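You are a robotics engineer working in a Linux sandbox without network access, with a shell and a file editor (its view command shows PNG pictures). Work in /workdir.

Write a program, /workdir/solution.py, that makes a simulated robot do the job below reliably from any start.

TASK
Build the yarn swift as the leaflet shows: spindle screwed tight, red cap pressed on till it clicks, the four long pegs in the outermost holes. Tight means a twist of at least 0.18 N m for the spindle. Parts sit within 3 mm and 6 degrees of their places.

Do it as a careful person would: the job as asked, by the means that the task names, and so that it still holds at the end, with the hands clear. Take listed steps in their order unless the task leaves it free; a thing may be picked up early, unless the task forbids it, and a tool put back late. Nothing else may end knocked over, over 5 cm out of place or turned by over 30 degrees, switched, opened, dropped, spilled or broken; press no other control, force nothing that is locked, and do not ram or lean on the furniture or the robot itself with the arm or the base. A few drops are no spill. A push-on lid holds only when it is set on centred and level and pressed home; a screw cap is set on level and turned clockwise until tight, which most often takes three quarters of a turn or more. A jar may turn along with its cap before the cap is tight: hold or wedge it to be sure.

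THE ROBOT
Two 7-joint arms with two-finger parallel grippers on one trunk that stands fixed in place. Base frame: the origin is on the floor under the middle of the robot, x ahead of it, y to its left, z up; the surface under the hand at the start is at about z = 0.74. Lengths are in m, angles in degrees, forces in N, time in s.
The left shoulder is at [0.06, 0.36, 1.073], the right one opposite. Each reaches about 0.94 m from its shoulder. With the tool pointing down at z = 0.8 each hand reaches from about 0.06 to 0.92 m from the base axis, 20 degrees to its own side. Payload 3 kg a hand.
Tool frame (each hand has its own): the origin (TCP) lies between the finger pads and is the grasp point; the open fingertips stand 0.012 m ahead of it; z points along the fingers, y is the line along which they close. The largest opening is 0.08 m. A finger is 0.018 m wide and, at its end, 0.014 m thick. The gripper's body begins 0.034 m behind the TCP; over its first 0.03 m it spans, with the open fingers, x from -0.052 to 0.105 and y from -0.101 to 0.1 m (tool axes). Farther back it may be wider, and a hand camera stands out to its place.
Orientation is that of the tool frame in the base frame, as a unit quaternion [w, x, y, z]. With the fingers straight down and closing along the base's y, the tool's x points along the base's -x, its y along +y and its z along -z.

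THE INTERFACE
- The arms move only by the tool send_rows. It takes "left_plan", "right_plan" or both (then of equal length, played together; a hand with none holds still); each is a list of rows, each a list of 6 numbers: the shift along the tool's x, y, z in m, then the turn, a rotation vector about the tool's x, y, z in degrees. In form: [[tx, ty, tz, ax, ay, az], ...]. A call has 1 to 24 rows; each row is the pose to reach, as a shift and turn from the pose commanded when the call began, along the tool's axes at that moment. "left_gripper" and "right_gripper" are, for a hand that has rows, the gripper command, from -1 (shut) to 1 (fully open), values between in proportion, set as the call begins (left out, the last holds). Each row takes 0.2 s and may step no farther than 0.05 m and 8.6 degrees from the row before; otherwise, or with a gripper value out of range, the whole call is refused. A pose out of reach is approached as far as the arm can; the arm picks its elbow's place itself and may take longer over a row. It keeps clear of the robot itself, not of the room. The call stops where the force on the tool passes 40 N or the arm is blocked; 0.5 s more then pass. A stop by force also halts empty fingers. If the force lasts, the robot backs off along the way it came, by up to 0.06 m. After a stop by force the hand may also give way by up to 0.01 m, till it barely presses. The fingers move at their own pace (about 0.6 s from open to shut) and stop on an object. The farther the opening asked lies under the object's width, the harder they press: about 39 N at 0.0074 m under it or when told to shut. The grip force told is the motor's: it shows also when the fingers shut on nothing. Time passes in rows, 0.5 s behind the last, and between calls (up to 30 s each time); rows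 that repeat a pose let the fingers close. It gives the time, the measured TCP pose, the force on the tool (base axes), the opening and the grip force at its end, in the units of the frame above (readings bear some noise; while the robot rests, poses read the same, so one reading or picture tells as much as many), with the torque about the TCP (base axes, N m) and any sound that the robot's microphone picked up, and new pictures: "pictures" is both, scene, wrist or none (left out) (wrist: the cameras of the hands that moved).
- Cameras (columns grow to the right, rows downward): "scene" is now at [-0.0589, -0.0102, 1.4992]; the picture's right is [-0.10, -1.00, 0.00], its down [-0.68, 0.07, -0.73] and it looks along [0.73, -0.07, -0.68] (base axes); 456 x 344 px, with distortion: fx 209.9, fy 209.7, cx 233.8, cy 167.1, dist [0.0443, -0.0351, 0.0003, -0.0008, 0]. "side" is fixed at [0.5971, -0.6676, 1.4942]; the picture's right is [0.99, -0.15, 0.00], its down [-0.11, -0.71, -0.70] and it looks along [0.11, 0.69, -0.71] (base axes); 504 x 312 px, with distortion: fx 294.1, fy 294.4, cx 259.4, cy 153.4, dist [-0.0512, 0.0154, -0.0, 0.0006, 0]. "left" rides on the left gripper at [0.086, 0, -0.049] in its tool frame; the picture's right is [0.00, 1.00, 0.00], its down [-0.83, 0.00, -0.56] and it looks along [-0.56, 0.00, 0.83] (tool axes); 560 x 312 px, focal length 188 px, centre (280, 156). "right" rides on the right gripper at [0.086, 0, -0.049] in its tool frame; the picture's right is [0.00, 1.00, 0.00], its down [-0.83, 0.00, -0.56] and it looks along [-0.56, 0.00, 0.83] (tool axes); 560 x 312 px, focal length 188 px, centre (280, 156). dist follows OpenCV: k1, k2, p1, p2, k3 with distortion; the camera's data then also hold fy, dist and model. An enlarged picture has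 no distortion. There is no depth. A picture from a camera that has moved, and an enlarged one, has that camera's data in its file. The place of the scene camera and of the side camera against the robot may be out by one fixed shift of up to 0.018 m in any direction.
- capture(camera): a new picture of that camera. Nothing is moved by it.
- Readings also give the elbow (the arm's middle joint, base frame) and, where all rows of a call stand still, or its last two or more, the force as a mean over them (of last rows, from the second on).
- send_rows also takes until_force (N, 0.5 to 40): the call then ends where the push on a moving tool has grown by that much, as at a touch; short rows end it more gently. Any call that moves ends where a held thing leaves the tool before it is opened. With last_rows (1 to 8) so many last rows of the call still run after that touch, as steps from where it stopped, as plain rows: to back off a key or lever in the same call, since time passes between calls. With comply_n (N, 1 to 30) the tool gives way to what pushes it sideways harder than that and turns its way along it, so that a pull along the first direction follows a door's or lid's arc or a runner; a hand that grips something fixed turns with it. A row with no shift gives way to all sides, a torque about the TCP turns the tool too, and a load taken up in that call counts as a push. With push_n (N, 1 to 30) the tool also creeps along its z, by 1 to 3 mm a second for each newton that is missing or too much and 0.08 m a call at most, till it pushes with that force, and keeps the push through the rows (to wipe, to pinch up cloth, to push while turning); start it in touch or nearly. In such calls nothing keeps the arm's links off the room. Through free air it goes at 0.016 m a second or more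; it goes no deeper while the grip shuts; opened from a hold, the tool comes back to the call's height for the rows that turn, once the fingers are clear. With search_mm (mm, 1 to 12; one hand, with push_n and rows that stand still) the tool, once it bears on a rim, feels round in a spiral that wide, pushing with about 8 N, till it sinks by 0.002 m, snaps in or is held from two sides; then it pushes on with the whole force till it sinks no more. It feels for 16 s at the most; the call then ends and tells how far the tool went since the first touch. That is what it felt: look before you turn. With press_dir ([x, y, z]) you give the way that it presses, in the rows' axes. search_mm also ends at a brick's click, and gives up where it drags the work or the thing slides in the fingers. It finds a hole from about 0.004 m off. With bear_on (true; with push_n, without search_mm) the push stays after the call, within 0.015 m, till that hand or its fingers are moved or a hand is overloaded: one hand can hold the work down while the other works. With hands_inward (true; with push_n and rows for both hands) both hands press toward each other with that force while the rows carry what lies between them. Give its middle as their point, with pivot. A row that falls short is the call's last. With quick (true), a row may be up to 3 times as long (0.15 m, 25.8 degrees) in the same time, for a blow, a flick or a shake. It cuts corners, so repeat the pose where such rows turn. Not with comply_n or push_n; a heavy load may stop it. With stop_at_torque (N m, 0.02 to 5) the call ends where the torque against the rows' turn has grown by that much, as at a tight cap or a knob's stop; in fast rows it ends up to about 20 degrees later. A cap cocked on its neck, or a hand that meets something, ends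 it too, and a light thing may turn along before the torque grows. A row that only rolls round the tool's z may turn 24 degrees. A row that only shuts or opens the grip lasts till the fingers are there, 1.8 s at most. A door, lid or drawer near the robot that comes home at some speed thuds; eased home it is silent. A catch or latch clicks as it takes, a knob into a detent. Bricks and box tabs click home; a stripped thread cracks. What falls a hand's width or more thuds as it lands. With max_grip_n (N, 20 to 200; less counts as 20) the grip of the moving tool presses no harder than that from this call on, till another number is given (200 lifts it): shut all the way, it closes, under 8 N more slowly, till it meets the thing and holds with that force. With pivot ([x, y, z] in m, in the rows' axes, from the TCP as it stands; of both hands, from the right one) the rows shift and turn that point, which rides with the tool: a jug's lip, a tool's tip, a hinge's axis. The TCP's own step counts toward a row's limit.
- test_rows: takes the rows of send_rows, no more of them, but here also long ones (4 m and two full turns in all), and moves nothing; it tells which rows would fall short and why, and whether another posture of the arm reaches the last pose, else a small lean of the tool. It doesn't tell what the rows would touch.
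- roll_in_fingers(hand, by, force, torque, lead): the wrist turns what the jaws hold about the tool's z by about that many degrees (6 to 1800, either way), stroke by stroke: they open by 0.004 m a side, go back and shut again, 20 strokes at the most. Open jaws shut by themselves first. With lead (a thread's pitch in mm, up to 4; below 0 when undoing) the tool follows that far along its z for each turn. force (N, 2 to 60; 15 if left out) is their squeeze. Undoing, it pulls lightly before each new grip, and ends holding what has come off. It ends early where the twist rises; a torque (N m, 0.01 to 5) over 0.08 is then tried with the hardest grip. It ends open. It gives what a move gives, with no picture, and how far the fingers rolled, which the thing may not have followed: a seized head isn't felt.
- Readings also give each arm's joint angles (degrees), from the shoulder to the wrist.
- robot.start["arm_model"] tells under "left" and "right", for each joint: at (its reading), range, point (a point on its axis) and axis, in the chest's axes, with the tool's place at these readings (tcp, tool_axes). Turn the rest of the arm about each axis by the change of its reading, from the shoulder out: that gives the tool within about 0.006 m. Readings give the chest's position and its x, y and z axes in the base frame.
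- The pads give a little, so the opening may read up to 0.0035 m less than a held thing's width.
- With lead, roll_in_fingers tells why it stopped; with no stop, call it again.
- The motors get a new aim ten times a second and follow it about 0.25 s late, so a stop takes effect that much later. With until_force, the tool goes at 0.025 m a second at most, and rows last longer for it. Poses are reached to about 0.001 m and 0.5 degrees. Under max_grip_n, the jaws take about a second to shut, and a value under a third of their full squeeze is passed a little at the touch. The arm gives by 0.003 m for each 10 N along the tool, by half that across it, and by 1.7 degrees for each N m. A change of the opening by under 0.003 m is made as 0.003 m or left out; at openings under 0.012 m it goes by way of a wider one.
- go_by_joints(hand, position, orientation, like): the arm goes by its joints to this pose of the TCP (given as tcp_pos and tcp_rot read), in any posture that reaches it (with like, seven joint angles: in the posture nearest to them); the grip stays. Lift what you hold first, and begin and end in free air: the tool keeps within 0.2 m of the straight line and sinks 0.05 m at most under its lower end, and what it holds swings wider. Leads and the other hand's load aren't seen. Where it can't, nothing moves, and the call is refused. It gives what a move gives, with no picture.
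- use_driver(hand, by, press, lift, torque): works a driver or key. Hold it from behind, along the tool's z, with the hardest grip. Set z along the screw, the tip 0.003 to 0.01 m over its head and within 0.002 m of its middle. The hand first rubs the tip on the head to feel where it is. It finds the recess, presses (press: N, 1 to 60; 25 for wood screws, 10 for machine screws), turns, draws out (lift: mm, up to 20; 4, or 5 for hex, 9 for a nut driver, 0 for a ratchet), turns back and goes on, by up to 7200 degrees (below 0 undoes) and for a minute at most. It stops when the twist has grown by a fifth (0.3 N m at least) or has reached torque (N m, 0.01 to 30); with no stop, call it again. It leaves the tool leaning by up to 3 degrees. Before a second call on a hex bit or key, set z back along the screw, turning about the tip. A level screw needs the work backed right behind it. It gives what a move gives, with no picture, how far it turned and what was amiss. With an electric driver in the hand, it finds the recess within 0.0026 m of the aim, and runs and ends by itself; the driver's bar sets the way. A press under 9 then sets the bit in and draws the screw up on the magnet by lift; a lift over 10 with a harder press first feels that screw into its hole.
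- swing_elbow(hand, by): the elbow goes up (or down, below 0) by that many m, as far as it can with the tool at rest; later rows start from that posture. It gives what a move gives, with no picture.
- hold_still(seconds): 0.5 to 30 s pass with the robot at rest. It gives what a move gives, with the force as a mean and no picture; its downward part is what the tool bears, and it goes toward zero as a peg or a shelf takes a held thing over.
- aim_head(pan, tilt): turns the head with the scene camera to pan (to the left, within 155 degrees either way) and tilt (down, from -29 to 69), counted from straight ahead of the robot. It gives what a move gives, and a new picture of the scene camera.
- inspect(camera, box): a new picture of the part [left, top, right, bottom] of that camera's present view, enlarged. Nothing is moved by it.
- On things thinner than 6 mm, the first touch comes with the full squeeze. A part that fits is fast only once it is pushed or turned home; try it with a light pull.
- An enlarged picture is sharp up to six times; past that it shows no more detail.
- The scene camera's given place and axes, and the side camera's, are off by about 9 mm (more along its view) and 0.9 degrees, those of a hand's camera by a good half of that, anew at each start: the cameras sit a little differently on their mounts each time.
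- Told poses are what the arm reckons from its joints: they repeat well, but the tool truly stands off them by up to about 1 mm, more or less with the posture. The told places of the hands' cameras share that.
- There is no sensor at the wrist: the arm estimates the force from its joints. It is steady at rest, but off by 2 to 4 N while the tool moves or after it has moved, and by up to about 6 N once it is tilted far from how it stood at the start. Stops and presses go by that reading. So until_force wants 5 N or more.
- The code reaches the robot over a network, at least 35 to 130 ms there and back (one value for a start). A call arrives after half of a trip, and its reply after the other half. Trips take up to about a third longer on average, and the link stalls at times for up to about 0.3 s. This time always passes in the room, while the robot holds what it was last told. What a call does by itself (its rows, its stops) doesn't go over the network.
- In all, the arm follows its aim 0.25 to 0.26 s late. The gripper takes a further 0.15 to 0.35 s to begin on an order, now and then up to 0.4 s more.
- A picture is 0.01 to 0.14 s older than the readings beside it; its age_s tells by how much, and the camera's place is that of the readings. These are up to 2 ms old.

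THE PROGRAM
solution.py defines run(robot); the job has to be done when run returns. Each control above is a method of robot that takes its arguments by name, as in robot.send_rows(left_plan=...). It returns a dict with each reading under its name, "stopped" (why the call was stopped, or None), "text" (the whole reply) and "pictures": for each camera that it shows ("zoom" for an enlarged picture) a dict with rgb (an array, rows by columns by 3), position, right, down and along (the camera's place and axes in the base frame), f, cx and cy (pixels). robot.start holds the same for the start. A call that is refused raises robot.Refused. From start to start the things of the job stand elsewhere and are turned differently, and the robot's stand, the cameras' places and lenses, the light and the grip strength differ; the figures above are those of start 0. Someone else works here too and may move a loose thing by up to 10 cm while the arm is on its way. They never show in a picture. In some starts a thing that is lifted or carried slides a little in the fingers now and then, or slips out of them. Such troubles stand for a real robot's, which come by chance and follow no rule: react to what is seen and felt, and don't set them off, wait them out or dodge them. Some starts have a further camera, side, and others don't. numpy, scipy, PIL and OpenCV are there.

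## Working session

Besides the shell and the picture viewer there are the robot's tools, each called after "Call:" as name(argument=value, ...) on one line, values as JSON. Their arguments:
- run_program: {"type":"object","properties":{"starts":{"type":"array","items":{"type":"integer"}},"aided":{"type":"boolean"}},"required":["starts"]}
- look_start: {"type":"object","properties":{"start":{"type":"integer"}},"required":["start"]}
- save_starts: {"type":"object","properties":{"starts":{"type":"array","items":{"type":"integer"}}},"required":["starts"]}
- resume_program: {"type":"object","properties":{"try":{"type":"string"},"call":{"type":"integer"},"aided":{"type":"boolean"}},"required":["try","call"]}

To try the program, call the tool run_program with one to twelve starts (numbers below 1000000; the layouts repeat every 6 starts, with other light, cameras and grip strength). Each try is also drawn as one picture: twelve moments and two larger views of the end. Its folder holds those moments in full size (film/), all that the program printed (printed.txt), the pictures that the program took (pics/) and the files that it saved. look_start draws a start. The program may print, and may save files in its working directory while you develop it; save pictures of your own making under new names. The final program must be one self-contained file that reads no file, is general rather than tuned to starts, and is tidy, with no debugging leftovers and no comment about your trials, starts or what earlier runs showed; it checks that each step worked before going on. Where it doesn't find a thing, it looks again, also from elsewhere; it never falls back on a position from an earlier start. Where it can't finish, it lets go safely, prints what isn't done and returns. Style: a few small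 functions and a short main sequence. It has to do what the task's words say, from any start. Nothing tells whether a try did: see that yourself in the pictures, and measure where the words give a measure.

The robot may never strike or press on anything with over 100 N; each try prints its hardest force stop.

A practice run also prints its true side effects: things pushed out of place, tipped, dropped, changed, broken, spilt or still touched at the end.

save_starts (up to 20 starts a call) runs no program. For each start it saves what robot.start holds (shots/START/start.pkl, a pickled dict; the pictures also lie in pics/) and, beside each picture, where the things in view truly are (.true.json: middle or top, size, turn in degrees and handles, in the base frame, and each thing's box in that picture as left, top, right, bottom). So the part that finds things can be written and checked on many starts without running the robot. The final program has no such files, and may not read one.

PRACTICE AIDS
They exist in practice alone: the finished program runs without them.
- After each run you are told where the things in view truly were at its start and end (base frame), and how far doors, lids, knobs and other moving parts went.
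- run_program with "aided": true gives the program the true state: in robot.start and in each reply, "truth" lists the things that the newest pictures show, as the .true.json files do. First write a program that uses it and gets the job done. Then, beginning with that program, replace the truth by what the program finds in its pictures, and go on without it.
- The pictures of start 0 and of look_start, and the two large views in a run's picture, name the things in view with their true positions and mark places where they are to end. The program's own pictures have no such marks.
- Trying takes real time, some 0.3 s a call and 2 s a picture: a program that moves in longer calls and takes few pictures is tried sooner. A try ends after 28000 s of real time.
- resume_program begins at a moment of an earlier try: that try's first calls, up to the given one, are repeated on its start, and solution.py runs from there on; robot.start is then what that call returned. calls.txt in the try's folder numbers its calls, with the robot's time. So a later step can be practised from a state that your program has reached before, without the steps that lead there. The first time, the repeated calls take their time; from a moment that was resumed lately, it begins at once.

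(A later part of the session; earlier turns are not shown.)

```bash
cd /workdir; cat dev/d_hand.py dev/g_main.py
```

```text
# ---------------------------------------------------------------- hands

REACH = 0.708
WRIST = vec(0, 0, -0.207)


def shell(x0, x1, w, z0, z1):
    """Points on the face and the sides of a box."""
    xs, ys = np.linspace(x0, x1, 5), np.linspace(-w, w, 2 + w // 5)
    return [(x, y, z) for z in np.linspace(z0, z1, 2 + (z0 - z1) // 20) for x in xs for y in ys
            if z == z0 or x in (x0, x1) or abs(y) == w]


BODY = np.array(shell(-24, 24, 103, -33, -110) + shell(-55, -24, 21, -43, -88) + shell(73, 117, 21, -46, -92)
                + shell(-44, 44, 40, -115, -235))


def gripper_hull(opening):
    """Points on the fingers and on the gripper's body, in the tool's frame."""
    w = opening / 2 / MM
    tips = [(x, w + y, z) for x, z in ((-9, -5), (9, -5), (-9, 9), (9, 9), (-6, 12), (6, 12), (0, 12))
            for y in (0, 7, 14.5)]
    shanks = [(x, w + y, z) for x in (-10, 10) for y, z in ((16, -7), (23, -18), (32, -30))]
    half = np.array(tips + shanks)
    return np.vstack([half, half * (1, -1, 1), BODY]) * MM


def sidestep(tries):
    """A spiral of small shifts, to find a hole that was just missed."""
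    return towards(137 * tries) * 0.3 * np.sqrt(tries) * MM


class Hand:
    def __init__(self, robot, name, reading, sounds):
        self.robot, self.name, self.reading, self.sounds = robot, name, reading, sounds
        self.sign = 1 if name == "left" else -1
        self.shoulder = vec(0.06, 0.36 * self.sign, 1.073)
        self.mount, self.calibrated = Pose(CAMERA, CAMERA_AXES), False
        self.load = self.grasp = self.origin = None

    def call(self, control, **arguments):
        reply = getattr(self.robot, control)(**arguments)
        self.reading.update(reply)
        self.sounds += [line for line in reply["text"].splitlines() if line.startswith("heard")]
        if self.load:
            self.load.pose = self.pose * self.grasp
            if "left the tool" in (reply.get("stopped") or ""):
                part, self.load = self.load, None
                raise Lost(part, "slipped out of the fingers")
        return reply

    @property
    def pose(self):
        w, x, y, z = self.reading[self.name + "_tcp_rot"]
        return Pose(self.reading[self.name + "_tcp_pos"], Rotation.from_quat([x, y, z, w]).as_matrix())

    @property
    def force(self):
        return vec(*self.reading[self.name + "_wrist_force"])

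    @property
    def opening(self):
        return self.reading[self.name + "_opening"]

    @property
    def view_depth(self):
        """How far behind the TCP (mm) the camera still sees the tool's axis."""
        ray = self.mount.R @ vec(0, 148, 188)
        return (ray[2] * self.mount.p[0] / ray[0] - self.mount.p[2]) / MM

    def mid_side(self, pose):
        """The camera's heading with the wrist in the middle of its range."""
        return heading(pose(WRIST) - self.shoulder) + 135 * self.sign

    def side(self, pose):
        """The camera's heading, counted so that the wrist turns through its own range."""
        middle = self.mid_side(pose)
        return middle + wrap(heading(pose.R[:, 1]) + 90 - middle)

    def stretch(self, pose):
        """How far the wrist lies from the shoulder."""
        arm = (pose(WRIST) - self.shoulder) @ pose.R
        return np.hypot(arm[2], norm(arm[:2]) - 0.088)

    def reaches(self, pose):
        folded = norm(np.cross(pose.p - self.shoulder, pose.R[:, 2])) < 0.34
        return self.stretch(pose) < REACH and not folded and abs(self.side(pose) - self.mid_side(pose)) < 156

    def wrist_meets(self, pose, points):
        """Whether one of the points lies in the space that the wrist's joints may take."""
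        joint = pose(WRIST + 0.088 * towards(heading(pose.inverse()(self.shoulder))))
        return any(norm(point - joint) < 0.135 and (point - joint) @ pose.R[:, 2] < 0.07 for point in points)

    def path(self, start, goal, step=0.04, spin=7):
        """Poses on the straight way; it bends towards the shoulder where it would leave the arm's reach."""
        a, b = self.side(start), self.side(goal)
        first = turn(-Z * a) @ start.R
        rest = rotvec(turn(-Z * b) @ goal.R @ first.T)
        n = int(np.hypot(norm(goal.p - start.p) / step, (abs(b - a) + norm(rest)) / spin)) + 1
        poses = [Pose(start.p + f * (goal.p - start.p), turn(Z * (a + f * (b - a))) @ turn(f * rest) @ first)
                 for f in np.arange(1, n + 1) / n]
        limit = max(REACH, self.stretch(start), self.stretch(goal))
        return [p.moved(towards(heading(self.shoulder - p.p)) * max(0, self.stretch(p) - limit)) for p in poses]

    def follow(self, poses, width=None, **options):
        if width is not None:
            options[self.name + "_gripper"] = float(np.clip(width / 0.04 - 1, -1, 1))
        for chunk in np.array_split(poses, (len(poses) - 1) // 24 + 1):
            steps = [self.pose.inverse() * pose for pose in chunk]
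            options[self.name + "_plan"] = [np.r_[s.p, rotvec(s.R)].tolist() for s in steps]
            reply = self.call("send_rows", **options)
            short = self.pose.inverse() * chunk[-1]
            if "out of reach" in reply["text"] and (norm(short.p) > 2 * MM or norm(rotvec(short.R)) > 1.5):
                reply["stopped"] = reply["stopped"] or "out of reach"
            if reply["stopped"]:
                break
        return reply

    def move(self, *goals, step=0.04, spin=7, **options):
        poses = [self.pose]
        for goal in goals:
            poses += self.path(poses[-1], goal, step, spin) + [goal]
        reply = self.follow(poses[1:], **options)
        if "left the tool" in (reply["stopped"] or ""):
            return self.move(goals[-1], step=step, spin=spin, **options)
        return reply

    def approach(self, goal, within=3 * MM, step=0.005):
        """Goes gently down to a goal that should be free; gives whether it got there."""
        free = self.force[2]
        for _ in range(4):
            self.move(goal, step=step, spin=step * 750, until_force=10)
            meets, short = self.force[2] - free > 7, norm(self.pose.p - goal.p)
            if meets or short < within:
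                break
        return short < (1.5 if meets else 3) * MM

    def rise(self, height, **options):
        return self.move(self.pose.moved(Z * height), **options)

    def jaws(self, width):
        return self.follow([self.pose] * 5, width)

    def relax(self):
        """Gives way until the tool no longer pushes."""
        for _ in range(5):
            if norm(self.force) < 3.5:
                break
            self.move(self.pose.moved(self.force * vec(0.2, 0.2, 0.35) * MM))

    def feel_load(self):
        if not -4 * MM < self.opening - self.load.size[1] < 2 * MM:
            part, self.load = self.load, None
            self.jaws(self.opening + 0.012)
            raise Lost(part, "is not in the fingers")

    def carry(self, *goals, **options):
        """Moves so that the load comes to the goals."""
        return self.move(*(goal * self.grasp.inverse() for goal in goals), **options)

    def ease(self, seat, edges, stop=0):
        """Feels the load down to `stop` over its seat, in small steps past the edges at these heights;
        where it bears, it tries again a little to the side. Gives whether it got there."""
        self.carry(seat.moved(Z * (edges[0] + 2.5 * MM)), step=2 * MM, until_force=8)
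        free, tries = self.force[2], 0
        log = []  # DEBUG
        for _ in range(80):
            height, bears = self.load.pose.p[2] - seat.p[2], self.force[2] - free > 4.5 + 0.3 * tries
            log.append("%.1f:%.0f%s" % (height / MM, self.force[2] - free, "*" * int(bears)))  # DEBUG
            tries += bears
            if height < stop + (3 if bears else 0.8) * MM or tries > 12:
                break
            step = 1.5 if bears else -0.8 if any(abs(height - edge) < 3 * MM for edge in edges) else -2
            shift = Z * max(stop, height + step * MM) + sidestep(tries)
            self.carry(seat.moved(shift, Z * 0.3 * np.sqrt(tries) * (-1) ** tries))
        print("   eased", tries, *log)  # DEBUG
        return height < stop + 3 * MM

    def straighten(self, goal):
        """Where the elbow has wandered, goes to the goal with it back over the shoulder; only for free air."""
        joints = vec(*self.reading[self.name + "_joint angles"])
        if abs(joints[2]) > 25:
            with suppress(self.robot.Refused):
                self.call("go_by_joints", hand=self.name, position=goal.p.tolist(),
                          orientation=np.roll(Rotation.from_matrix(goal.R).as_quat(), 1).tolist(),
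                          like=list(joints * (0, 0, 0, 1, 0, 1, 1)))

    def press(self, force, spin=0, rows=3, **options):
        """Pushes straight down, and turns clockwise about the vertical meanwhile."""
        poses = [self.pose.moved(0, -Z * spin * (k + 1) / rows) for k in range(rows)]
        return self.follow(poses, push_n=force, press_dir=(-self.pose.R[2]).tolist(), **options)

    def slide(self, goal, force):
        """Moves slowly while it keeps pushing down."""
        return self.move(goal, step=2.5 * MM, spin=3, push_n=force, press_dir=(-self.pose.R[2]).tolist())

    def screens(self):
        """The fingers and the gripper's body, as boxes."""
        w = self.opening / 2
        boxes = [((-0.01, w - 0.5 * MM, -0.008), (0.01, w + 0.016, 0.0125)),
                 ((-0.012, w + 0.006, -0.02), (0.012, w + 0.026, -0.005)),
                 ((-0.016, w + 0.006, -0.06), (0.016, w + 0.05, -0.018)),
                 ((-0.024, 0, -0.11), (0.024, 0.103, -0.032))]
        return [(self.pose * Pose((0, 0, 0), np.diag([1, s, 1])), vec(*low), vec(*high))
                for low, high in boxes for s in (1, -1)]

    def picture(self, points=None, margin=0.01):
        """A new picture, enlarged so that it holds the points with a margin."""
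        box = np.array([0, 0, 560, 312])
        if points is not None:
            d = (self.pose * self.mount).inverse()(np.reshape(points, (-1, 3)))
            d[:, 2] = np.maximum(d[:, 2], 0.03)
            u, pad = d[:, :2] / d[:, 2:] * 188 + (280, 156), margin * 188 / d[:, 2:]
            low, high = np.maximum((u - pad).min(0), 0), np.minimum((u + pad).max(0), (560, 312))
            half = np.clip(((high - low) / (560, 312)).max(), 0.2, 1) * vec(280, 156)
            middle = np.clip((low + high) / 2, half, (560, 312) - half)
            box = np.r_[middle - half, middle + half].round().astype(int)
        if box[2] - box[0] > 500:
            data = self.call("capture", camera=self.name)["pictures"][self.name]
        else:
            data = self.call("inspect", camera=self.name, box=box.tolist())["pictures"]["zoom"]
        return Picture(data, self.pose, self.mount, self.screens())

    def calibrate(self):
        """Finds how the camera sits on the gripper from where it sees the open fingers."""
        outline = fingers(self.opening)
        tcp, ray = self.pose, self.pose.R @ CAMERA / norm(CAMERA)
        for margin, half in ((0.025, 18), (0.006, 2)):
            picture = self.picture(tcp(outline(None)[:, :3] * MM), margin)
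            picture.screens = []
            axes = (tcp.R[:, 1], np.cross(tcp.R[:, 1], ray))
            guesses = [scan(picture, outline, tcp.moved(ray * d * MM), half, 0, axes)[0] for d in grid(half - 2, 2)]
            seen, quality = best_fit(picture, outline, guesses, (30, 30, 30, 1, 1, 1), tcp)
            print("   calibrate %.2f" % quality)  # DEBUG
            if quality < 0.55:
                raise Trouble(f"the {self.name} camera does not see its fingers")
            self.mount = seen.inverse() * picture.camera
        self.calibrated = True


# ---------------------------------------------------------------- the job

def plan(b):
    """The steps in the leaflet's order: name, function, arguments."""
    return [("clear the pale arm away", park, b.pale), ("clear the dark arm away", park, b.dark),
            ("swift foot", set_foot), ("cross foot", cross_feet, b.cross),
            ("spindle set in", set_spindle, b.spindle), ("spindle tight", screw_spindle),
            ("spacer ring", stack_ring, b.spacer, b.spindle, 36),
            ("bearing washer", stack_ring, b.bearing, b.spacer, 46),
            ("dark arm", stack_arm, b.dark, b.bearing, b.foot, 45),
            ("pale arm", stack_arm, b.pale, b.dark, b.dark, 90),
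            ("top washer", stack_ring, b.washer, b.pale, 67), ("red cap", press_cap),
            ("skein pegs", set_skein_pegs),
            ("yarn end peg", set_peg, b.blue, [(b.pale, 75), (b.pale, -75)]),
            ("red cap still on", press_cap), ("arms between the feet", set_arms)]


def recover(bench, regrip):
    """Looks over the table, then closely at the swift and at all that went astray."""
    bench.helper = None
    for hand in bench.hands if regrip else ():
        bench.put_back(hand)
    bench.survey()
    swift = [thing for thing in (bench.dark, bench.cross, bench.foot) if thing.built][:1]
    for thing in swift + [thing for thing in bench.things if thing.astray and thing not in swift]:
        bench.find(thing)


def attempt(bench, name, step, *arguments, tries=8):
    """Does a step; after a mishap it looks how things stand and starts the step anew. Gives whether it worked."""
    for number in range(tries):
        try:
            if number or not bench.surveys:
                recover(bench, regrip=number % 2 == 0)
            if not (arguments and bench.seated(arguments[0])):
                step(bench, *arguments)
            return True
        except (Trouble, bench.hands[0].robot.Refused) as trouble:
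            print(f"{name}: {trouble}")
            checkpoint(bench, "%s%d" % ("trouble", DBG['calls']))  # DEBUG
    return False


def withdraw(bench):
    """Lets go of whatever is still held and takes both hands clear."""
    bench.helper = None
    for hand in bench.hands:
        for action in (bench.put_back, bench.set_down, bench.retire):
            with suppress(Trouble, hand.robot.Refused):
                action(hand)


def run(robot):
    bench = Bench(robot)
    steps = plan(bench)
    while steps and attempt(bench, *steps[0]):
        steps.pop(0)
    withdraw(bench)
    print("Not done: " + ", ".join(step[0] for step in steps) if steps else "The swift is built.")
```

```bash
cd /workdir; cat dev/e_bench.py
```

```text
# ---------------------------------------------------------------- the bench

HOVER = 0.075
HIGH = 0.97


def both_ways(pose):
    return [pose, pose * flat(0, 0, 0, 180)]


def nearer_way(pose, like):
    return min(both_ways(pose), key=lambda way: abs(wrap(way.yaw - like.yaw)))


def any_way(pose):
    return [flat(*pose.p, yaw) for yaw in range(0, 360, 10)]


def dropped(part, pose, under):
    """The pose moved down or up until the part just bears on the table or on one of the things."""
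    points = pose(part.hull)
    room = [over[beside < 0].min(initial=1) for thing in under for beside, over in thing.gaps(points)]
    return pose.moved(-Z * min(room + [points[:, 2].min() - TABLE]))


def bar_grips(offsets, tilts):
    """Grips across a bar, as the tool's pose in the bar's frame; the bar's middle lies on the camera's side."""
    return [Pose(-towards(side) * offset * MM + Z * 0.016, tool(side, tilt))
            for offset in offsets for tilt in tilts for side in (0, 180)]


def round_grips(part, height, tilts, depths=(0,)):
    """Grips on an upright round part, those with the camera on its far side first."""
    away = heading(part.pose.p - vec(0.06, np.sign(part.pose.p[1]) * 0.36, 0)) - part.pose.yaw
    axes = [tool(away + side, tilt) for tilt in tilts for side in sorted(range(-90, 91, 10), key=abs)]
    return [Pose((Z * height - R[:, 2] * depth) * MM, R) for depth in depths for R in axes]


def fallen_grips(part, shares, tilts, sides=(180,)):
    """Grips at these shares of the length of a round part that fell over; at side 180 the camera faces its foot."""
    axes = [turn(-Y * 90 * round(part.pose.lean / 90)) @ tool(side, tilt) for tilt in tilts for side in sides]
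    return [Pose(Z * share * part.size[2] - R[:, 2] * depth * MM, R)
            for R in axes for share in shares for depth in (2, 5, 7.5, 10.5)]


def loose_grips(part):
    """Any grip by which a part can be moved about on the table."""
    if not part.is_round:
        grips = bar_grips((35, 60, -35, 80, -60, 95, -80, 108, -100), (0, 10, 20, 30, -10, 40))
        return [grip for grip in grips if part.distance((part.pose * grip)(BODY * MM)) > 3 * MM]
    if part.pose.lean > 45:
        shares = (0.6, 0.75, 0.9) + (0.4, 0.25) * (part.is_slim and len(part.blocks) == 1)
        return fallen_grips(part, shares, (0, 20, 40, 50), (180, 0))
    return round_grips(part, part.size[2] / 2 / MM, (0,), (0, 11))


class Bench(Kit):
    """Both hands, and where everything was last seen."""

    def __init__(self, robot):
        super().__init__()
        reading, self.sounds = dict(robot.start), []
        self.hands = [Hand(robot, name, reading, self.sounds) for name in ("right", "left")]
        self.edge = self.helper = self.home = None
        self.surveys = 0

    # ------------------------------------------------------------ moving

    def clearance(self, points, skip=()):
        """How far the points keep from everything; parts in trays count as larger, since a touch upsets them."""
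        others = [t for t in self.things if t.pose and t not in skip]
        return min([t.distance(points) - 5 * MM * bool(t.tray) for t in others], default=1)

    def peaks(self):
        return [peg.pose(Z * peg.size[2]) for peg in self.pegs if peg.built]

    def admits(self, hand, tcp, part, margin=2 * MM, shut=False):
        """Whether the hand can hold the part at this pose without touching anything else."""
        if not hand.reaches(tcp.moved((tcp.p - hand.shoulder) * margin)) or hand.wrist_meets(tcp, self.peaks()):
            return False
        points = tcp(gripper_hull(0 if shut else part.size[1] + 0.012))
        return points[:, 2].min() > TABLE + MM and self.clearance(points, [part]) > margin

    def travel(self, hand, goal, width=None):
        """Goes to the goal at the lowest height at which the way is clear, even if a round load slides down."""
        points = gripper_hull(max(hand.opening, width or 0))
        if hand.load:
            sag = Z * 0.02 * (hand.load.is_round and hand.load.pose.lean < 30)
            points = np.vstack([points, hand.grasp(hand.load.hull), hand.grasp(hand.load.hull - sag)])
        elif hand.pose.p[2] > HIGH:
            hand.straighten(hand.pose)
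        start, lowest = hand.pose, min(max(hand.pose.p[2], goal.p[2]), 0.92)
        for z in np.arange(lowest, lowest + 0.25, 0.012):
            up, over = (pose.moved(Z * max(0, z - pose.p[2])) for pose in (start, goal))
            poses = hand.path(up, over, 0.02, 5)
            swept = np.vstack([pose(points) for pose in poses])
            if (self.clearance(swept, [hand.load]) > 0.009 and swept[:, 2].min() > TABLE + 2 * MM
                    and not any(hand.wrist_meets(pose, self.peaks()) for pose in poses)):
                break
        stopped = hand.move(up, over, step=0.025 if hand.load else 0.04, width=width)["stopped"]
        if "out of reach" in (stopped or "") and min(hand.pose.p[2], over.p[2]) > HIGH - 0.02 and not hand.load:
            hand.straighten(over)
        if stopped or z > goal.p[2] and not hand.approach(goal):
            raise Trouble(f"the {hand.name} hand was stopped on its way")

    def retire(self, hand):
        rest = Pose((0.52, 0.5 * hand.sign, 0.98), tool(45 * hand.sign, 0))
        if norm(hand.pose.p - rest.p) > 0.01 and hand is not self.helper:
            self.travel(hand, rest)

    def nearest(self, point):
        return min(self.hands, key=lambda hand: norm(hand.shoulder - point))

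    def other(self, hand):
        return next(other for other in self.hands if other is not hand)

    def make_way(self, hand):
        self.retire(self.other(hand))

    def points_near(self, point):
        """Points on the table, the nearest first."""
        points = [vec(self.edge + x, y, TABLE) for x in np.arange(0.05, 0.3, 0.04) for y in grid(0.56, 0.04)]
        return sorted(points, key=lambda p: norm(p - point))

    # ------------------------------------------------------------ looking

    def overlook(self, hand):
        """Takes the hand high over the table, to another place each time."""
        x, y = ((0.57, 0.22), (0.6, 0.36), (0.53, 0.28))[self.surveys % 3]
        if not self.surveys:
            hand.rise(max(0.0, 1.0 - hand.pose.p[2]))
        self.travel(hand, Pose((x, y * hand.sign, 1.04), tool(0, 38)), None if hand.load else 0.08)

    def survey(self):
        """Looks over the whole table and notes where the trays and the loose bars lie."""
        for hand in sorted(self.hands, key=lambda hand: hand.sign * hand.pose.p[1]):
            self.overlook(hand)
        self.surveys += 1
        for hand in self.hands:
            if not hand.calibrated:
                hand.calibrate()
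        pictures = [hand.picture() for hand in self.hands]
        floor = top_view(pictures, TABLE, ("table", "white"))[:, 80:-80].mean(1) < 0.3
        self.edge = self.edge or CELLS[np.flatnonzero(floor[:70]).max(initial=0), 0, 0]
        found = [t for t in self.things if t.built]
        for kind in ([self.board], [self.dark], [self.pale], [self.holder, self.foot, self.cross]):
            sought = [t for t in kind if not t.built and not self.holding(t)]
            places = [flat(*t.pose.p[:2], TABLE, t.pose.yaw) for t in sought if t.pose]
            places += self.spots(pictures, kind[0], 0.015, found, len(kind) + 1)
            if self.board in kind:
                places += [place * flat(0, 0, 0, 90) for place in places]
            for pose, quality, thing in self.identify(sought, places):
                if quality > 0.6 and thing not in found and all(norm(pose.p - t.pose.p) > 0.025 for t in found):
                    thing.pose, thing.astray = nearer_way(thing.levelled(pose), thing.pose or pose), False
                    found.append(thing)
        for tray, mark in ((self.holder, self.blue), (self.board, self.cap)):
            if tray.pose and not mark.pose:
                tray.pose = max(both_ways(tray.pose),
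                                key=lambda way: likeness(pictures, (way * mark.slot)(mark.hull), mark.colours[0]))
        for thing in self.things:
            if thing.tray and thing.tray.pose and not (thing.astray or self.holding(thing)):
                thing.pose = thing.tray.pose * thing.slot
        missing = [t.name for t in self.things if not t.pose]
        if missing:
            raise Trouble("not found: " + ", ".join(missing))

    def spots(self, pictures, thing, height, taken=(), count=1, lying=False):
        """Where patches of the thing's colour and shape show, apart from the things that are taken."""
        view = top_view(pictures, TABLE + height, thing.colours) * (CELLS[..., 0] > self.edge)
        width = 2 * thing.blocks[:, 1].max()
        for other in taken:
            cells = np.abs((CELLS - other.pose.p[:2]) @ other.pose.R[:2, :2])
            view[np.all(cells < other.size[:2] / 2 + 8 * MM, axis=2)] = 0
        shape = (thing.size[2], 0.014, False) if lying else (max(thing.size[0], width), width, thing.is_round)
        found = patches(view.astype(np.float32), *shape, count)
        return [flat(x, y, TABLE, yaw) for score, x, y, yaw in found if score > 0.3]

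    def identify(self, things, places):
        """How well each thing fits about at each place on the table, as (pose, quality, thing), the best first."""
        fits = []
        for place in places:
            sure = [pose for pose, quality, _ in fits if quality > 0.88]
            if len(sure) < len(things) and all(norm(place.p - pose.p) > 0.02 for pose in sure):
                hand = min(self.hands, key=lambda hand: norm(hand.pose.p - place.p))
                picture = hand.picture(place(things[0].hull), 0.03)
                for thing in things:
                    guesses = scan(picture, thing.outline, place, 40, 6, count=3)
                    fits.append((*best_fit(picture, thing.outline, guesses, (20, 20, 3, 0.5, 0.5, 9)), thing))
                pose, quality, thing = max(fits[-len(things):], key=lambda f: f[1])  # DEBUG
                log_fit(picture, thing.outline, pose, quality, thing.name, ["%.2f" % f[1] for f in fits[-len(things):]], prior=place)  # DEBUG
        return sorted(fits, key=lambda found: -found[1])

    def settle(self, part, pose):
        """Where the part would come to rest on whatever lies under this pose."""
        middle = Z * part.size[2] / 2
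        under = [t for t in self.things if t is not part and t.distance(pose(part.hull)) < 0.03]
        if part.is_slim if pose.lean < 45 else part.is_ring:
            return dropped(part, pose, under)
        along = heading(pose.R[:, 2] if pose.lean > 45 else pose.R[:, 0])
        rolls, pitches = [0] if pose.lean > 45 else grid(18, 6), grid(24, 1)
        spins = [roll * towards(along) + pitch * towards(along + 90) for roll in rolls for pitch in pitches]
        return min((dropped(part, pose.swung(s, pose(middle)), under) for s in spins), key=lambda p: p(middle)[2])

    def steadied(self, part, pose, within):
        """A loose part's measured pose, set down on what lies under it if it nearly rests there."""
        level = self.settle(part, part.levelled(pose))
        leaning = dropped(part, pose, [thing for thing in self.things if thing is not part])
        for rest, limit in () if part.built else ((level, within), (leaning, 6 * MM)):
            if np.abs(rest(part.hull) - pose(part.hull)).max() < limit:
                return rest
        return pose

    def whereabouts(self, thing, picture):
        """The poses that a thing gone astray may have, in groups that one close look covers."""
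        if thing.built:
            height = thing.pose.p[2] - TABLE
            spots = self.spots([picture], thing, height + thing.size[2], (), 3)
            return [[thing.pose]] + [[spot.moved(Z * height)] for spot in spots]
        taken = [t for t in self.things if (t.is_round or t.colours == thing.colours)
                 and t is not thing and not t.built and not t.astray]
        spots = [flat(*thing.middle[:2], TABLE, thing.pose.yaw)]
        for lying in {False, thing.is_slim}:
            spots += self.spots([picture], thing, 0.02, taken, 4, lying)
        spots.sort(key=lambda spot: norm(spot.p - thing.middle))
        groups = [[pose] for pose in (thing.tray and thing.tray.pose * thing.slot, thing.seat) if pose]
        groups += [thing.rests(spot) for spot in spots]
        if thing in self.pegs:  # on the holder, which has its colour, a peg shows as no patch
            tops = [self.holder.pose((x, 0, self.holder.size[2])) for x in grid(0.08, 0.04)]
            groups += [[thing.laid(top, yaw, 90) for yaw in range(0, 360, 15)] for top in tops]
        return groups

    def examine(self, hand, thing, poses):
        """The best fit near these poses, or on top of what lies there, and its quality."""
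        def add(poses, lean):
            for pose in poses:
                guesses = scan(picture, thing.outline, pose, 22, 8, count=2)
                pose, quality = best_fit(picture, thing.outline, guesses, (9, 9, min(lean, 2), lean, lean, 3))
                fits.append((pose, quality * credible(pose)))
            fits.sort(key=lambda found: -found[1])

        def credible(pose):
            """No ring seen edge on, which fits any straight edge, no twin, and no fallen part inside another."""
            eye, middle = pose.inverse()(picture.camera.p), pose(Z * thing.size[2] / 2)
            twins = [t for t in self.things if t.outline is thing.outline and t is not thing and not t.astray]
            if thing.is_ring and abs(eye[2]) < 0.13 * norm(eye) or any(norm(t.middle - middle) < 0.02 for t in twins):
                return False
            return pose.lean < 20 or all(t.distance(pose(thing.hull)) > -5 * MM for t in solids)

        solids = [t for t in self.things if t is not thing and not t.is_round and t.pose.p[2] < TABLE + 5 * MM]
        picture, fits = self.view(hand, thing, 30, np.vstack([pose(thing.hull) for pose in poses])), []
        add(poses, 0.3 if thing.built else 2)
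        if not thing.built:
            pairs = [(pose, self.settle(thing, pose)) for pose in (thing.levelled(fits[0][0]), *poses[:3])]
            pairs += [(pose, dropped(thing, pose, solids)) for pose in poses[3:]]
            add([rest for pose, rest in pairs if norm(rest.p - pose.p) > 2 * MM], 2)
        if len(poses) > 3:
            ways = [pose for pose, _ in fits[:3]]
            ways += [pose * Pose(Z * thing.size[2], turn(X * 180)) for pose in ways if thing.is_slim]
            add(ways + [dropped(thing, pose, solids) for pose in ways], 12)
        log_fit(picture, thing.outline, *fits[0], thing.name, "find", prior=poses[0])  # DEBUG
        return fits[0]

    def search(self, hand, thing):
        """Fits for a thing gone astray, as seen from above and then from two more places."""
        last = thing.middle
        for x, y in ((-0.1, 0), (-0.04, 0.12), (-0.14, -0.08)):
            above = (np.clip(last[0] + x, 0.5, 0.72), np.clip(last[1] + y * hand.sign, -0.55, 0.55), 1.0)
            self.travel(hand, Pose(above, tool(0, 38)), None if hand.load else 0.08)
            for poses in self.whereabouts(thing, hand.picture()):
                yield self.examine(hand, thing, poses)

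    def find(self, thing):
        """Looks for a thing that fell or was knocked, until a fit is convincing."""
        hand, slot = self.nearest(thing.middle), thing.tray and thing.tray.pose * thing.slot
        self.make_way(hand)
        pose, quality = None, 0.52
        for found in self.search(hand, thing):
            pose, quality = found if found[1] > quality else (pose, quality)
            if quality > 0.66:
                break
        if not pose:
            thing.pose = slot or thing.pose
        elif slot and norm(pose.p - slot.p) < 0.011 and pose.lean < 9:
            self.place(thing, flat(*pose.p[:2], slot.p[2]))
        else:
            thing.tray = None
            self.place(thing, self.steadied(thing, pose if thing.is_round else nearer_way(pose, thing.pose), 6 * MM))

    def view(self, hand, thing, margin, points=None):
        """A picture of the thing, with all that may hide it."""
        if points is None:
            points = thing.pose(thing.hull[np.abs(thing.hull[:, 0]) < 0.125])
        picture = hand.picture(points, (margin + 4) * MM)
        for other in self.things:
            if other.pose and other not in (thing, thing.whole):
                picture.screens += other.screens(MM if other is hand.load else -2 * MM)
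        return picture

    def sight(self, hand, thing, half, swing=0, spread=None, points=None, outline=None):
        """Measures a thing that stands within half (mm) and swing (degrees) of where it was last seen."""
        outline, upright = outline or thing.outline, thing.pose.lean < 3
        play = thing.play if upright else 0.2
        askew = abs(wrap(thing.pose.lean, 90)) > 3
        spread = spread or ((9, 9, 2, 3, 3, 3) if askew else (9, 9, 0.5, play, play, 3))
        swing = 0 if thing.is_round and upright else swing or half / 3
        picture = self.view(hand, thing, half, points)
        guesses = scan(picture, outline, thing.pose, half, swing, pivot=thing.pose.p if thing.built else None)
        pose, quality = best_fit(picture, outline, guesses, spread)
        if quality < 0.6 and play > 1:
            leaning = [pose.swung(towards(yaw) * 1.5, pose(Z * thing.size[2])) for yaw in range(0, 360, 90)]
            pose, quality = best_fit(picture, outline, [pose] + leaning, spread, pose)
        log_fit(picture, outline, pose, quality, thing.name, prior=thing.pose)  # DEBUG
        if quality < (0.38 if norm(pose.p - thing.pose.p) < 3 * MM else 0.52):
            raise Lost(thing, "is not seen where it should be")
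        self.place(thing, self.steadied(thing, pose, 2 * MM) if thing.is_round and not thing.tray else pose)

    def place(self, thing, pose):
        """Notes a thing's pose; if it is part of the swift, the other parts go with it."""
        hub, was, whole = self.foot.pose.p, thing.pose, thing.whole
        shift, spin = (pose.p - was.p) * (1, 1, 0), wrap(pose.yaw - was.yaw) * (not thing.is_round)
        if norm((was.p - hub)[:2]) > 0.05:
            shift, spin = 0, wrap(heading(pose.p - hub) - heading(was.p - hub))
        group = self.rotor if whole in self.rotor else [self.foot, self.cross]
        for other in self.things if whole.built else ():
            angle = Z * spin * (other in group)
            other.seat = other.seat and other.seat.swung(angle, hub).moved(shift)
            other.pose = other.pose.swung(angle, hub).moved(shift) if other.built else other.pose
        thing.pose, whole.astray = pose, False

    def seated(self, part):
        """Whether the part was last seen in its seat; if so it counts as built from now on."""
        seen, seat = part.pose, part.seat
        if seat and not self.holding(part) and not part.built:
            if norm(seen.p - seat.p) < 9 * MM and seen.p[2] - seat.p[2] < 3 * MM and seen.lean < 5:
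                part.pose, part.tray, part.built = seat, None, True
                self.place(part, flat(*seen.p[:2], seat.p[2], seen.yaw))
        return part.built

    # ------------------------------------------------------------ handling

    def holding(self, part):
        return next((hand for hand in self.hands if hand.load is part), None)

    def choose(self, part, pose, grips, goals, margin=2 * MM, shut=False):
        """The first grip, and its hand, that serves with the part at the pose and at one of its goals, if any."""
        hands = sorted(set(self.hands) - {self.helper}, key=lambda hand: norm(hand.shoulder - pose.p))
        for grip in grips:
            for hand in hands:
                ends = (self.admits(hand, goal * grip, part, shut=shut) for goal in goals)
                if self.admits(hand, pose * grip, part, margin, shut) and (not goals or any(ends)):
                    return hand, grip
        return None, None

    def close_on(self, hand, part, grip):
        goal = part.pose * grip
        if not (hand.approach(goal.moved(Z * 0.03)) and hand.approach(goal, 0.7 * MM)):
            hand.rise(0.03, step=0.01)
            raise Lost(part, "cannot be reached: the hand meets something")
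        hand.jaws(0)

    def pick(self, part, grips, goals):
        """Finds the part and closes a hand on it."""
        if self.holding(part):
            return self.holding(part)
        for half in (14, 4):
            hand, grip = self.choose(part, part.pose, grips, goals)
            if not hand:
                raise Lost(part, "lies where no hand can grip it")
            hover = (part.pose * grip).moved(Z * HOVER)
            if half < 14 and norm(hover.p - hand.pose.p) < 0.02 and norm(rotvec(hover.R @ hand.pose.R.T)) < 12:
                break
            self.make_way(hand)
            self.travel(hand, hover, part.size[1] + 0.012)
            self.sight(hand, part, half)
        self.close_on(hand, part, grip)
        hand.load, hand.grasp, hand.origin = part, hand.pose.inverse() * part.pose, part.pose
        hand.grasp.p[1] -= hand.grasp(grip.p)[1]
        hand.feel_load()
        return hand

    def check_load(self, hand):
        """Measures anew how the load sits in the fingers; it may have slid or swung between them."""
        def measure(picture, pose, half, swing):
            guesses = scan(picture, part.outline, pose, half, swing, hand.pose.R.T[[0, 2]], hand.pose.p, 1 + half // 5)
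            return best_fit(picture, part.outline, guesses, [3] * 6)

        hand.feel_load()
        part = hand.load
        picture = self.view(hand, part, 2)
        pose, quality = measure(picture, part.pose, 2, 0)
        log_fit(picture, part.outline, pose, quality, "held " + part.name, prior=part.pose)  # DEBUG
        if quality < 0.8:
            picture = self.view(hand, part, 30)
            for half, swing in ((10, 10), (24, 2), (40, 24)):
                other = measure(picture, part.pose, half, swing)
                if other[1] > quality + 0.1:
                    pose, quality = other
                    log_fit(picture, part.outline, pose, quality, "held " + part.name, "wide", prior=part.pose)  # DEBUG
        if quality < 0.4:
            raise Trouble(f"the {part.name} is not seen in the fingers")
        hand.grasp, part.pose = hand.pose.inverse() * pose, pose

    def release(self, hand):
        part, hand.load = hand.load, None
        hand.relax()
        hand.jaws(part.size[1] + 0.012)
        hand.rise(HOVER, step=0.02)

    def set_down(self, hand):
        """Lowers the load, if there is one, until it meets something, and lets go."""
        if hand.load:
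            hand.move(hand.pose.moved(Z * (TABLE - hand.pose.p[2])), step=0.005, until_force=8)
            self.release(hand)

    def put_back(self, hand):
        """Returns the load, if there is one, to where it was taken."""
        if hand.load:
            hand.load.astray = True
            self.make_way(hand)
            self.travel(hand, hand.origin.moved(Z * 0.04) * hand.grasp.inverse())
            with suppress(Trouble):
                self.check_load(hand)
        if hand.load:
            hand.ease(hand.origin, (0.018, 0.012))
            self.release(hand)
```

```bash
cd /workdir; sed -n 1,290p dev/f_steps.py
```

```text
# ---------------------------------------------------------------- moving parts about

def graspable(bench, part, pose, margin):
    return bench.choose(part, pose, loose_grips(part), (), margin)[0]


def drag_way(bench, part):
    """A hand, a touch on the part's top and a shift that bring it to where it can be gripped, if there are any.
    What lies on its side is drawn along its axis only: across it, it would shoot out from under the fingers."""
    def serves(way):
        swept = np.vstack([hull + way * share for share in (0.25, 0.5, 0.75, 1)])
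        return (bench.clearance(swept, [part]) > min(room, 0.01) and swept[:, 0].min() > bench.edge
                and graspable(bench, part, part.pose.moved(way), 0.008))

    hull, yaws, spots = part.pose(part.hull), range(0, 360, 15), [part.middle]
    room = bench.clearance(hull, [part]) - 2 * MM
    if not part.is_round:
        spots = [part.pose(X * x) for x in (0.035, -0.035, 0.07, -0.07, 0.1, -0.1)]
    elif part.pose.lean > 45:
        yaws = [heading(part.pose.R[:, 2]) + yaw for yaw in (0, 180)]
        spots = [part.pose(Z * z * part.size[2]) + towards(yaws[0] + 90) * y * MM
                 for y in (0, 9, -9) for z in (0.55, 0.75, 0.35)]
    axes = [tool(side, tilt) for tilt in (0, 15, 30, 40) for side in yaws]
    touches = [part.pose.inverse() * Pose(vec(*spot[:2], hull[:, 2].max() + 5 * MM) - R[:, 2] * 0.012, R)
               for spot in spots for R in axes]
    touches = [touch for touch in touches if bench.choose(part, part.pose, [touch], (), shut=True)[0]]
    ways = [towards(yaw) * length for length in (0.03, 0.06, 0.09, 0.12) for yaw in yaws if touches]
    for way in filter(serves, ways):
        hand, touch = bench.choose(part, part.pose, touches, [part.pose.moved(way)], shut=True)
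        if hand:
            return hand, touch, way
    return None


def drag(bench, part, hand, touch, way):
    """Draws a part along with the shut fingers on its top."""
    print("DRAG", hand.name, way, show(part.pose * touch))  # DEBUG
    bench.make_way(hand)
    bench.travel(hand, (part.pose * touch).moved(Z * HOVER), 0.04)
    bench.sight(hand, part, 10)
    hand.jaws(0)
    hand.approach(part.pose * touch)
    hand.press(8)
    hand.slide(hand.pose.moved(way), 8)
    hand.rise(HOVER, step=0.01)
    part.pose = part.pose.moved(way)
    bench.find(part)


def shift(bench, part, goal):
    """Moves a part to another place on the table."""
    hand = take(bench, part, loose_grips(part), [goal])
    hand.rise(0.015, step=0.005)
    bench.travel(hand, goal.moved(Z * 0.015) * hand.grasp.inverse())
    bench.check_load(hand)
    hand.carry(goal, step=2 * MM, until_force=8)
    bench.release(hand)
    part.pose = goal
    bench.sight(hand, part, 10)


def spin(bench, angle, aside=0):
    """Turns the arms on the spindle, or draws the whole swift to the left by one of them."""
    def arc(arm, grip):
        shares = np.linspace(0, 1, 2 + int(abs(angle) / 4 + abs(aside) / 0.01))
        return [arm.pose.moved(Y * aside * share, Z * angle * share) * grip for share in shares]

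    ways = [(hand, arm, grip) for grip in bar_grips((100,), (0, 15, -15)) for arm in (bench.dark, bench.pale)
            for hand in reversed(bench.hands) if not hand.load and bench.admits(hand, arm.pose * grip, arm)
            and all(hand.reaches(pose.moved(pose.p / 50)) for pose in arc(arm, grip))]
    if not ways:
        raise Trouble("no way to turn the arms")
    hand, arm, grip = ways[0]
    print("SPIN %.1f %.0f %s" % (angle, aside / MM, hand.name))  # DEBUG
    bench.make_way(hand)
    bench.travel(hand, (arm.pose * grip).moved(Z * HOVER), 0.042)
    bench.sight(hand, arm, 4, 8)
    bench.close_on(hand, arm, grip)
    grip = arm.pose.inverse() * hand.pose
    hand.follow(arc(arm, grip), until_force=12)
    moved = hand.pose * grip.inverse()
    bench.place(arm, flat(*moved.p[:2], arm.pose.p[2], moved.yaw))
    hand.jaws(0.042)
    hand.rise(HOVER, step=0.02)
    bench.sight(hand, arm, 4, 5)


def make_room(bench, wanted):
    """Turns the arms and draws the swift aside, as little as it takes to make wanted() true; gives whether it did."""
    def imagine(angle, aside, test):
        bench.place(bench.pale, start.moved(Y * aside, Z * angle))
        result = test()
        bench.place(bench.pale, start)
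        return result

    def room():
        return bench.clearance(np.vstack([thing.pose(thing.hull) for thing in swift]), swift)

    start, swift = bench.pale.pose, [thing for thing in bench.things if thing.built]
    for aside in (0, -0.04, 0.04, -0.08, 0.08, -0.12, 0.12) if bench.pale.built else ():
        for angle in sorted(grid(60, 7.5), key=abs):
            stages = [(a, 0) for a in np.linspace(0, angle, 9)] + [(angle, y) for y in np.linspace(0, aside, 7)]
            if (abs(start.p[1] + aside) < 0.15 and imagine(angle, aside, wanted)
                    and min(imagine(*stage, room) for stage in stages) > min(room() - 2 * MM, 0.008)):
                for move in filter(any, ((angle, 0), (0, aside))):
                    spin(bench, *move)
                return True
    return False


def uncover(bench, part):
    """Takes one step towards getting at a part that no hand can grip."""
    if not make_room(bench, lambda: graspable(bench, part, part.pose, 4 * MM)):
        make_room(bench, lambda: drag_way(bench, part))
        way = drag_way(bench, part)
        if not way:
            raise Lost(part, "lies where no hand can grip it")
        drag(bench, part, *way)


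def take(bench, part, grips, goals):
    """Grips a part; one that lies awkwardly is first brought to a free place."""
    def serves(place):
        return (bench.clearance(place(part.hull), [part]) > 0.03 and bench.choose(part, place, grips, goals, 0.015)[0]
                and bench.choose(part, part.pose, loose_grips(part), [place])[0])

    def within_reach(grips, goals=()):
        return bench.holding(part) or bench.choose(part, part.pose, grips, goals)[0]

    for _ in range(4):
        if within_reach(grips, goals) or within_reach(loose_grips(part)):
            break
        uncover(bench, part)
    else:
        raise Lost(part, "lies where no hand can grip it")
    if not within_reach(grips, goals):
        spins = (0,) if part.is_round and part.pose.lean < 45 else (0, 45, -45, 90, -90, 135, -135, 180)
        places = (part.levelled(part.pose, point, a) for point in bench.points_near(part.middle) for a in spins)
        place = next(filter(serves, places), None)
        if not place:
            raise Trouble(f"no room to grip the {part.name}")
        shift(bench, part, place)
    return bench.pick(part, grips, goals)


def stand_up(bench, part):
    """Brings a round part that fell over upright: a peg between the fingers, any other on the table."""
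    def way(point, yaw):
        """The tool's poses with the part's foot on the table: tilted back as far as it goes, and upright."""
        start = part.laid(point, yaw, lean)
        return start * hand.grasp.inverse(), Pose(start.p + Z * (height + 8 * MM), tool(yaw + 180))

    share, tilt = (0.8, 45) if part is bench.spindle else (0.75, 40) if part.is_slim else (0.5, 40)
    hand = take(bench, part, fallen_grips(part, (share,), (tilt,)), ())
    hand.rise(0.03, step=0.005)
    bench.check_load(hand)
    hull, height = hand.grasp.inverse()(gripper_hull(hand.opening)), hand.grasp.inverse()(Z * 8 * MM)[2]
    lean = next(a for a in range(0, 180, 3) if part.laid(Z * 0, 0, a)(hull)[:, 2].min() > 2 * MM)
    for point in bench.points_near(part.middle):
        start, end = way(point, heading(point - hand.shoulder) + 135 * hand.sign + 180)
        if all(bench.admits(hand, pose.moved(Z * 2 * MM), part, 0.02) for pose in (start, end)):
            break
    else:
        raise Trouble(f"no room to stand the {part.name} up")
    bench.travel(hand, start.moved(Z * 8 * MM))
    hand.move(start, step=2 * MM, until_force=8)
    if part not in bench.rotor:
        bench.release(hand)
        return bench.find(part)
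    hand.press(12)
    hand.slide(end, 12)
    hand.relax()
    hand.grasp = hand.pose.inverse() * flat(*hand.pose.p[:2], TABLE, part.pose.yaw)
    hand.rise(0.03, step=0.005)
    bench.check_load(hand)


def set_upright(bench, part):
    """Sees to it that a round part is upright, wherever it is."""
    for _ in range(3):
        if part.pose.lean > 45:
            stand_up(bench, part)
    if part.pose.lean > 45:
        raise Trouble(f"the {part.name} lies on its side")


# ---------------------------------------------------------------- joining parts

SHAFT = 81.5


def over(part, z, yaw=0):
    """The place on a part's axis, z mm over the table."""
    return flat(*part.pose((0, 0, part.size[2]))[:2], TABLE + z * MM, yaw)


def on_shaft(part):
    """A stacked part's outline together with the shaft."""
    bottom = (part.pose.p[2] - TABLE) / MM
    return part.outline if part.name == "spindle" else with_shaft(part.outline, part.size[2] / MM + 1, SHAFT - bottom)


def aim(bench, hand, target, seats, entry, **look):
    """Sees the load and its target from one place, beside the way in, then brings the load over its seat."""
    def effort(seat):
        tcp = seat.moved(Z * entry) * hand.grasp.inverse()
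        cramped = sum(not bench.admits(hand, tcp, part, margin) for margin in (0, 0.012))
        return abs(hand.side(tcp) - hand.side(hand.pose)) + 400 * cramped

    part = hand.load
    hand.rise(max(0.025, seats()[0].p[2] + entry + 0.01 - part.pose.p[2]), step=0.005)
    bench.make_way(hand)
    for height in (0.03, 0.01):
        tcp = min(seats(), key=effort) * hand.grasp.inverse()
        asides = [-0.027 * X] if part.is_round else [0.06 * Y, -0.06 * Y]
        poses = [tcp.moved(turn(Z * hand.side(tcp)) @ aside + Z * (entry + height)) for aside in asides]
        bench.travel(hand, next(filter(hand.reaches, poses), poses[-1]))
        bench.check_load(hand)
    centre, reach = seats()[0].p, min(75, target.blocks[:, 0].max() / MM + 6)
    points = np.vstack([centre + Z * entry, flat(*centre[:2], target.pose.p[2])(circle(reach, 0)[:, :3] * MM)])
    bench.sight(hand, target, 6 if target.is_round else 12, points=points, **look)
    part.seat = min(seats(), key=lambda seat: abs(wrap(seat.yaw - part.pose.yaw)))
    if effort(part.seat) > 800:
        raise Trouble(f"the {part.name} sits badly in the fingers")
    hand.carry(part.seat.moved(Z * (entry + 0.005)), step=0.02)


def lower(hand, edges, stop=0):
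    """Brings the load down past the edges at these heights, to `stop` over its seat."""
    if not hand.ease(hand.load.seat, edges, stop):
        hand.carry(hand.load.seat.moved(Z * (edges[0] + 0.018)), step=4 * MM)
        raise Trouble(f"the {hand.load.name} does not go down")


def let_go(bench, hand):
    """Releases the load and checks that it sits in its seat."""
    part = hand.load
    bench.release(hand)
    part.pose = part.seat
    lean = part.play if part.is_round else 2
    bench.sight(hand, part, 6, spread=(5, 5, 3, lean, lean, 3))
    if not bench.seated(part):
        raise Lost(part, "does not sit in its place")


# ---------------------------------------------------------------- the feet and the spindle

TIGHT = 0.18
# The cross foot's way into the lap, as shifts (mm) and tilts about its middle (degrees): each notch
# takes hold of the other foot with one wall first and draws it into line.
LAP = [(42, 3, 30, 0, 10), (42, 3, 20, 0, 10), (42, -2, 20, 0, 10), (42, -9, 16.5, 0, 0), (42, -9, 13, 4, 0),
       (2.5, -9, 10, 4, 0), (-2, -9, 9.8, 4, 0), (-9, -9, 8, 0, 0), (-9, -9, 0, 0, 0)]


def park(bench, arm):
    """Lays an arm aside, along the table's edge, to clear the middle."""
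    places = [flat(bench.edge + x, y, TABLE, 90) for y in (-0.44, -0.5, 0.5) for x in np.arange(0.04, 0.2, 0.005)]
    free = [p for p in places if bench.clearance(p(arm.hull), [arm]) > 0.034]
    if not free:
        raise Trouble(f"no room for the {arm.name}")
    if bench.holding(arm) or norm(free[0].p - arm.pose.p) > 0.02:
        shift(bench, arm, nearer_way(free[0], arm.pose))


def set_foot(bench):
    """Brings the foot to a place that both hands reach and where the arms can swing."""
    def room(place):
        feet = np.vstack([place(bench.foot.hull), (place * flat(0, 0, 0, 90))(bench.cross.hull)])
        arms = place(circle(230, 55)[:, :3] * MM)
        return min(bench.clearance(feet, [bench.foot]), bench.clearance(arms) + 0.01, 0.025)

    places = [flat(bench.edge + x, y, TABLE, 90) for x in (0.14, 0.16, 0.18) for y in (-0.03, -0.06, 0, -0.09, 0.03)]
    shift(bench, bench.foot, nearer_way(max(places, key=room), bench.foot.pose))
    bench.foot.built, bench.home = True, bench.foot.pose


def cross_feet(bench, cross):
    def seats():
        return both_ways(flat(*bench.foot.pose.p[:2], TABLE, bench.foot.pose.yaw + 90))

    hand = take(bench, cross, bar_grips((35,), (0, 10, -10, 20)), seats())
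    aim(bench, hand, bench.foot, seats, 0.02)
    way = max(both_ways(cross.seat), key=lambda way: (way.inverse() * cross.seat * hand.grasp.inverse()).p[0])
    poses = [way * Pose(vec(x, y, z) * MM, turn((roll, pitch, 0))) * way.inverse() * cross.seat
             for x, y, z, pitch, roll in LAP]
    hand.carry(poses[0])
    for pose in poses[1:]:
        if not hand.approach(pose * hand.grasp.inverse(), 1.5 * MM, 2 * MM):
```

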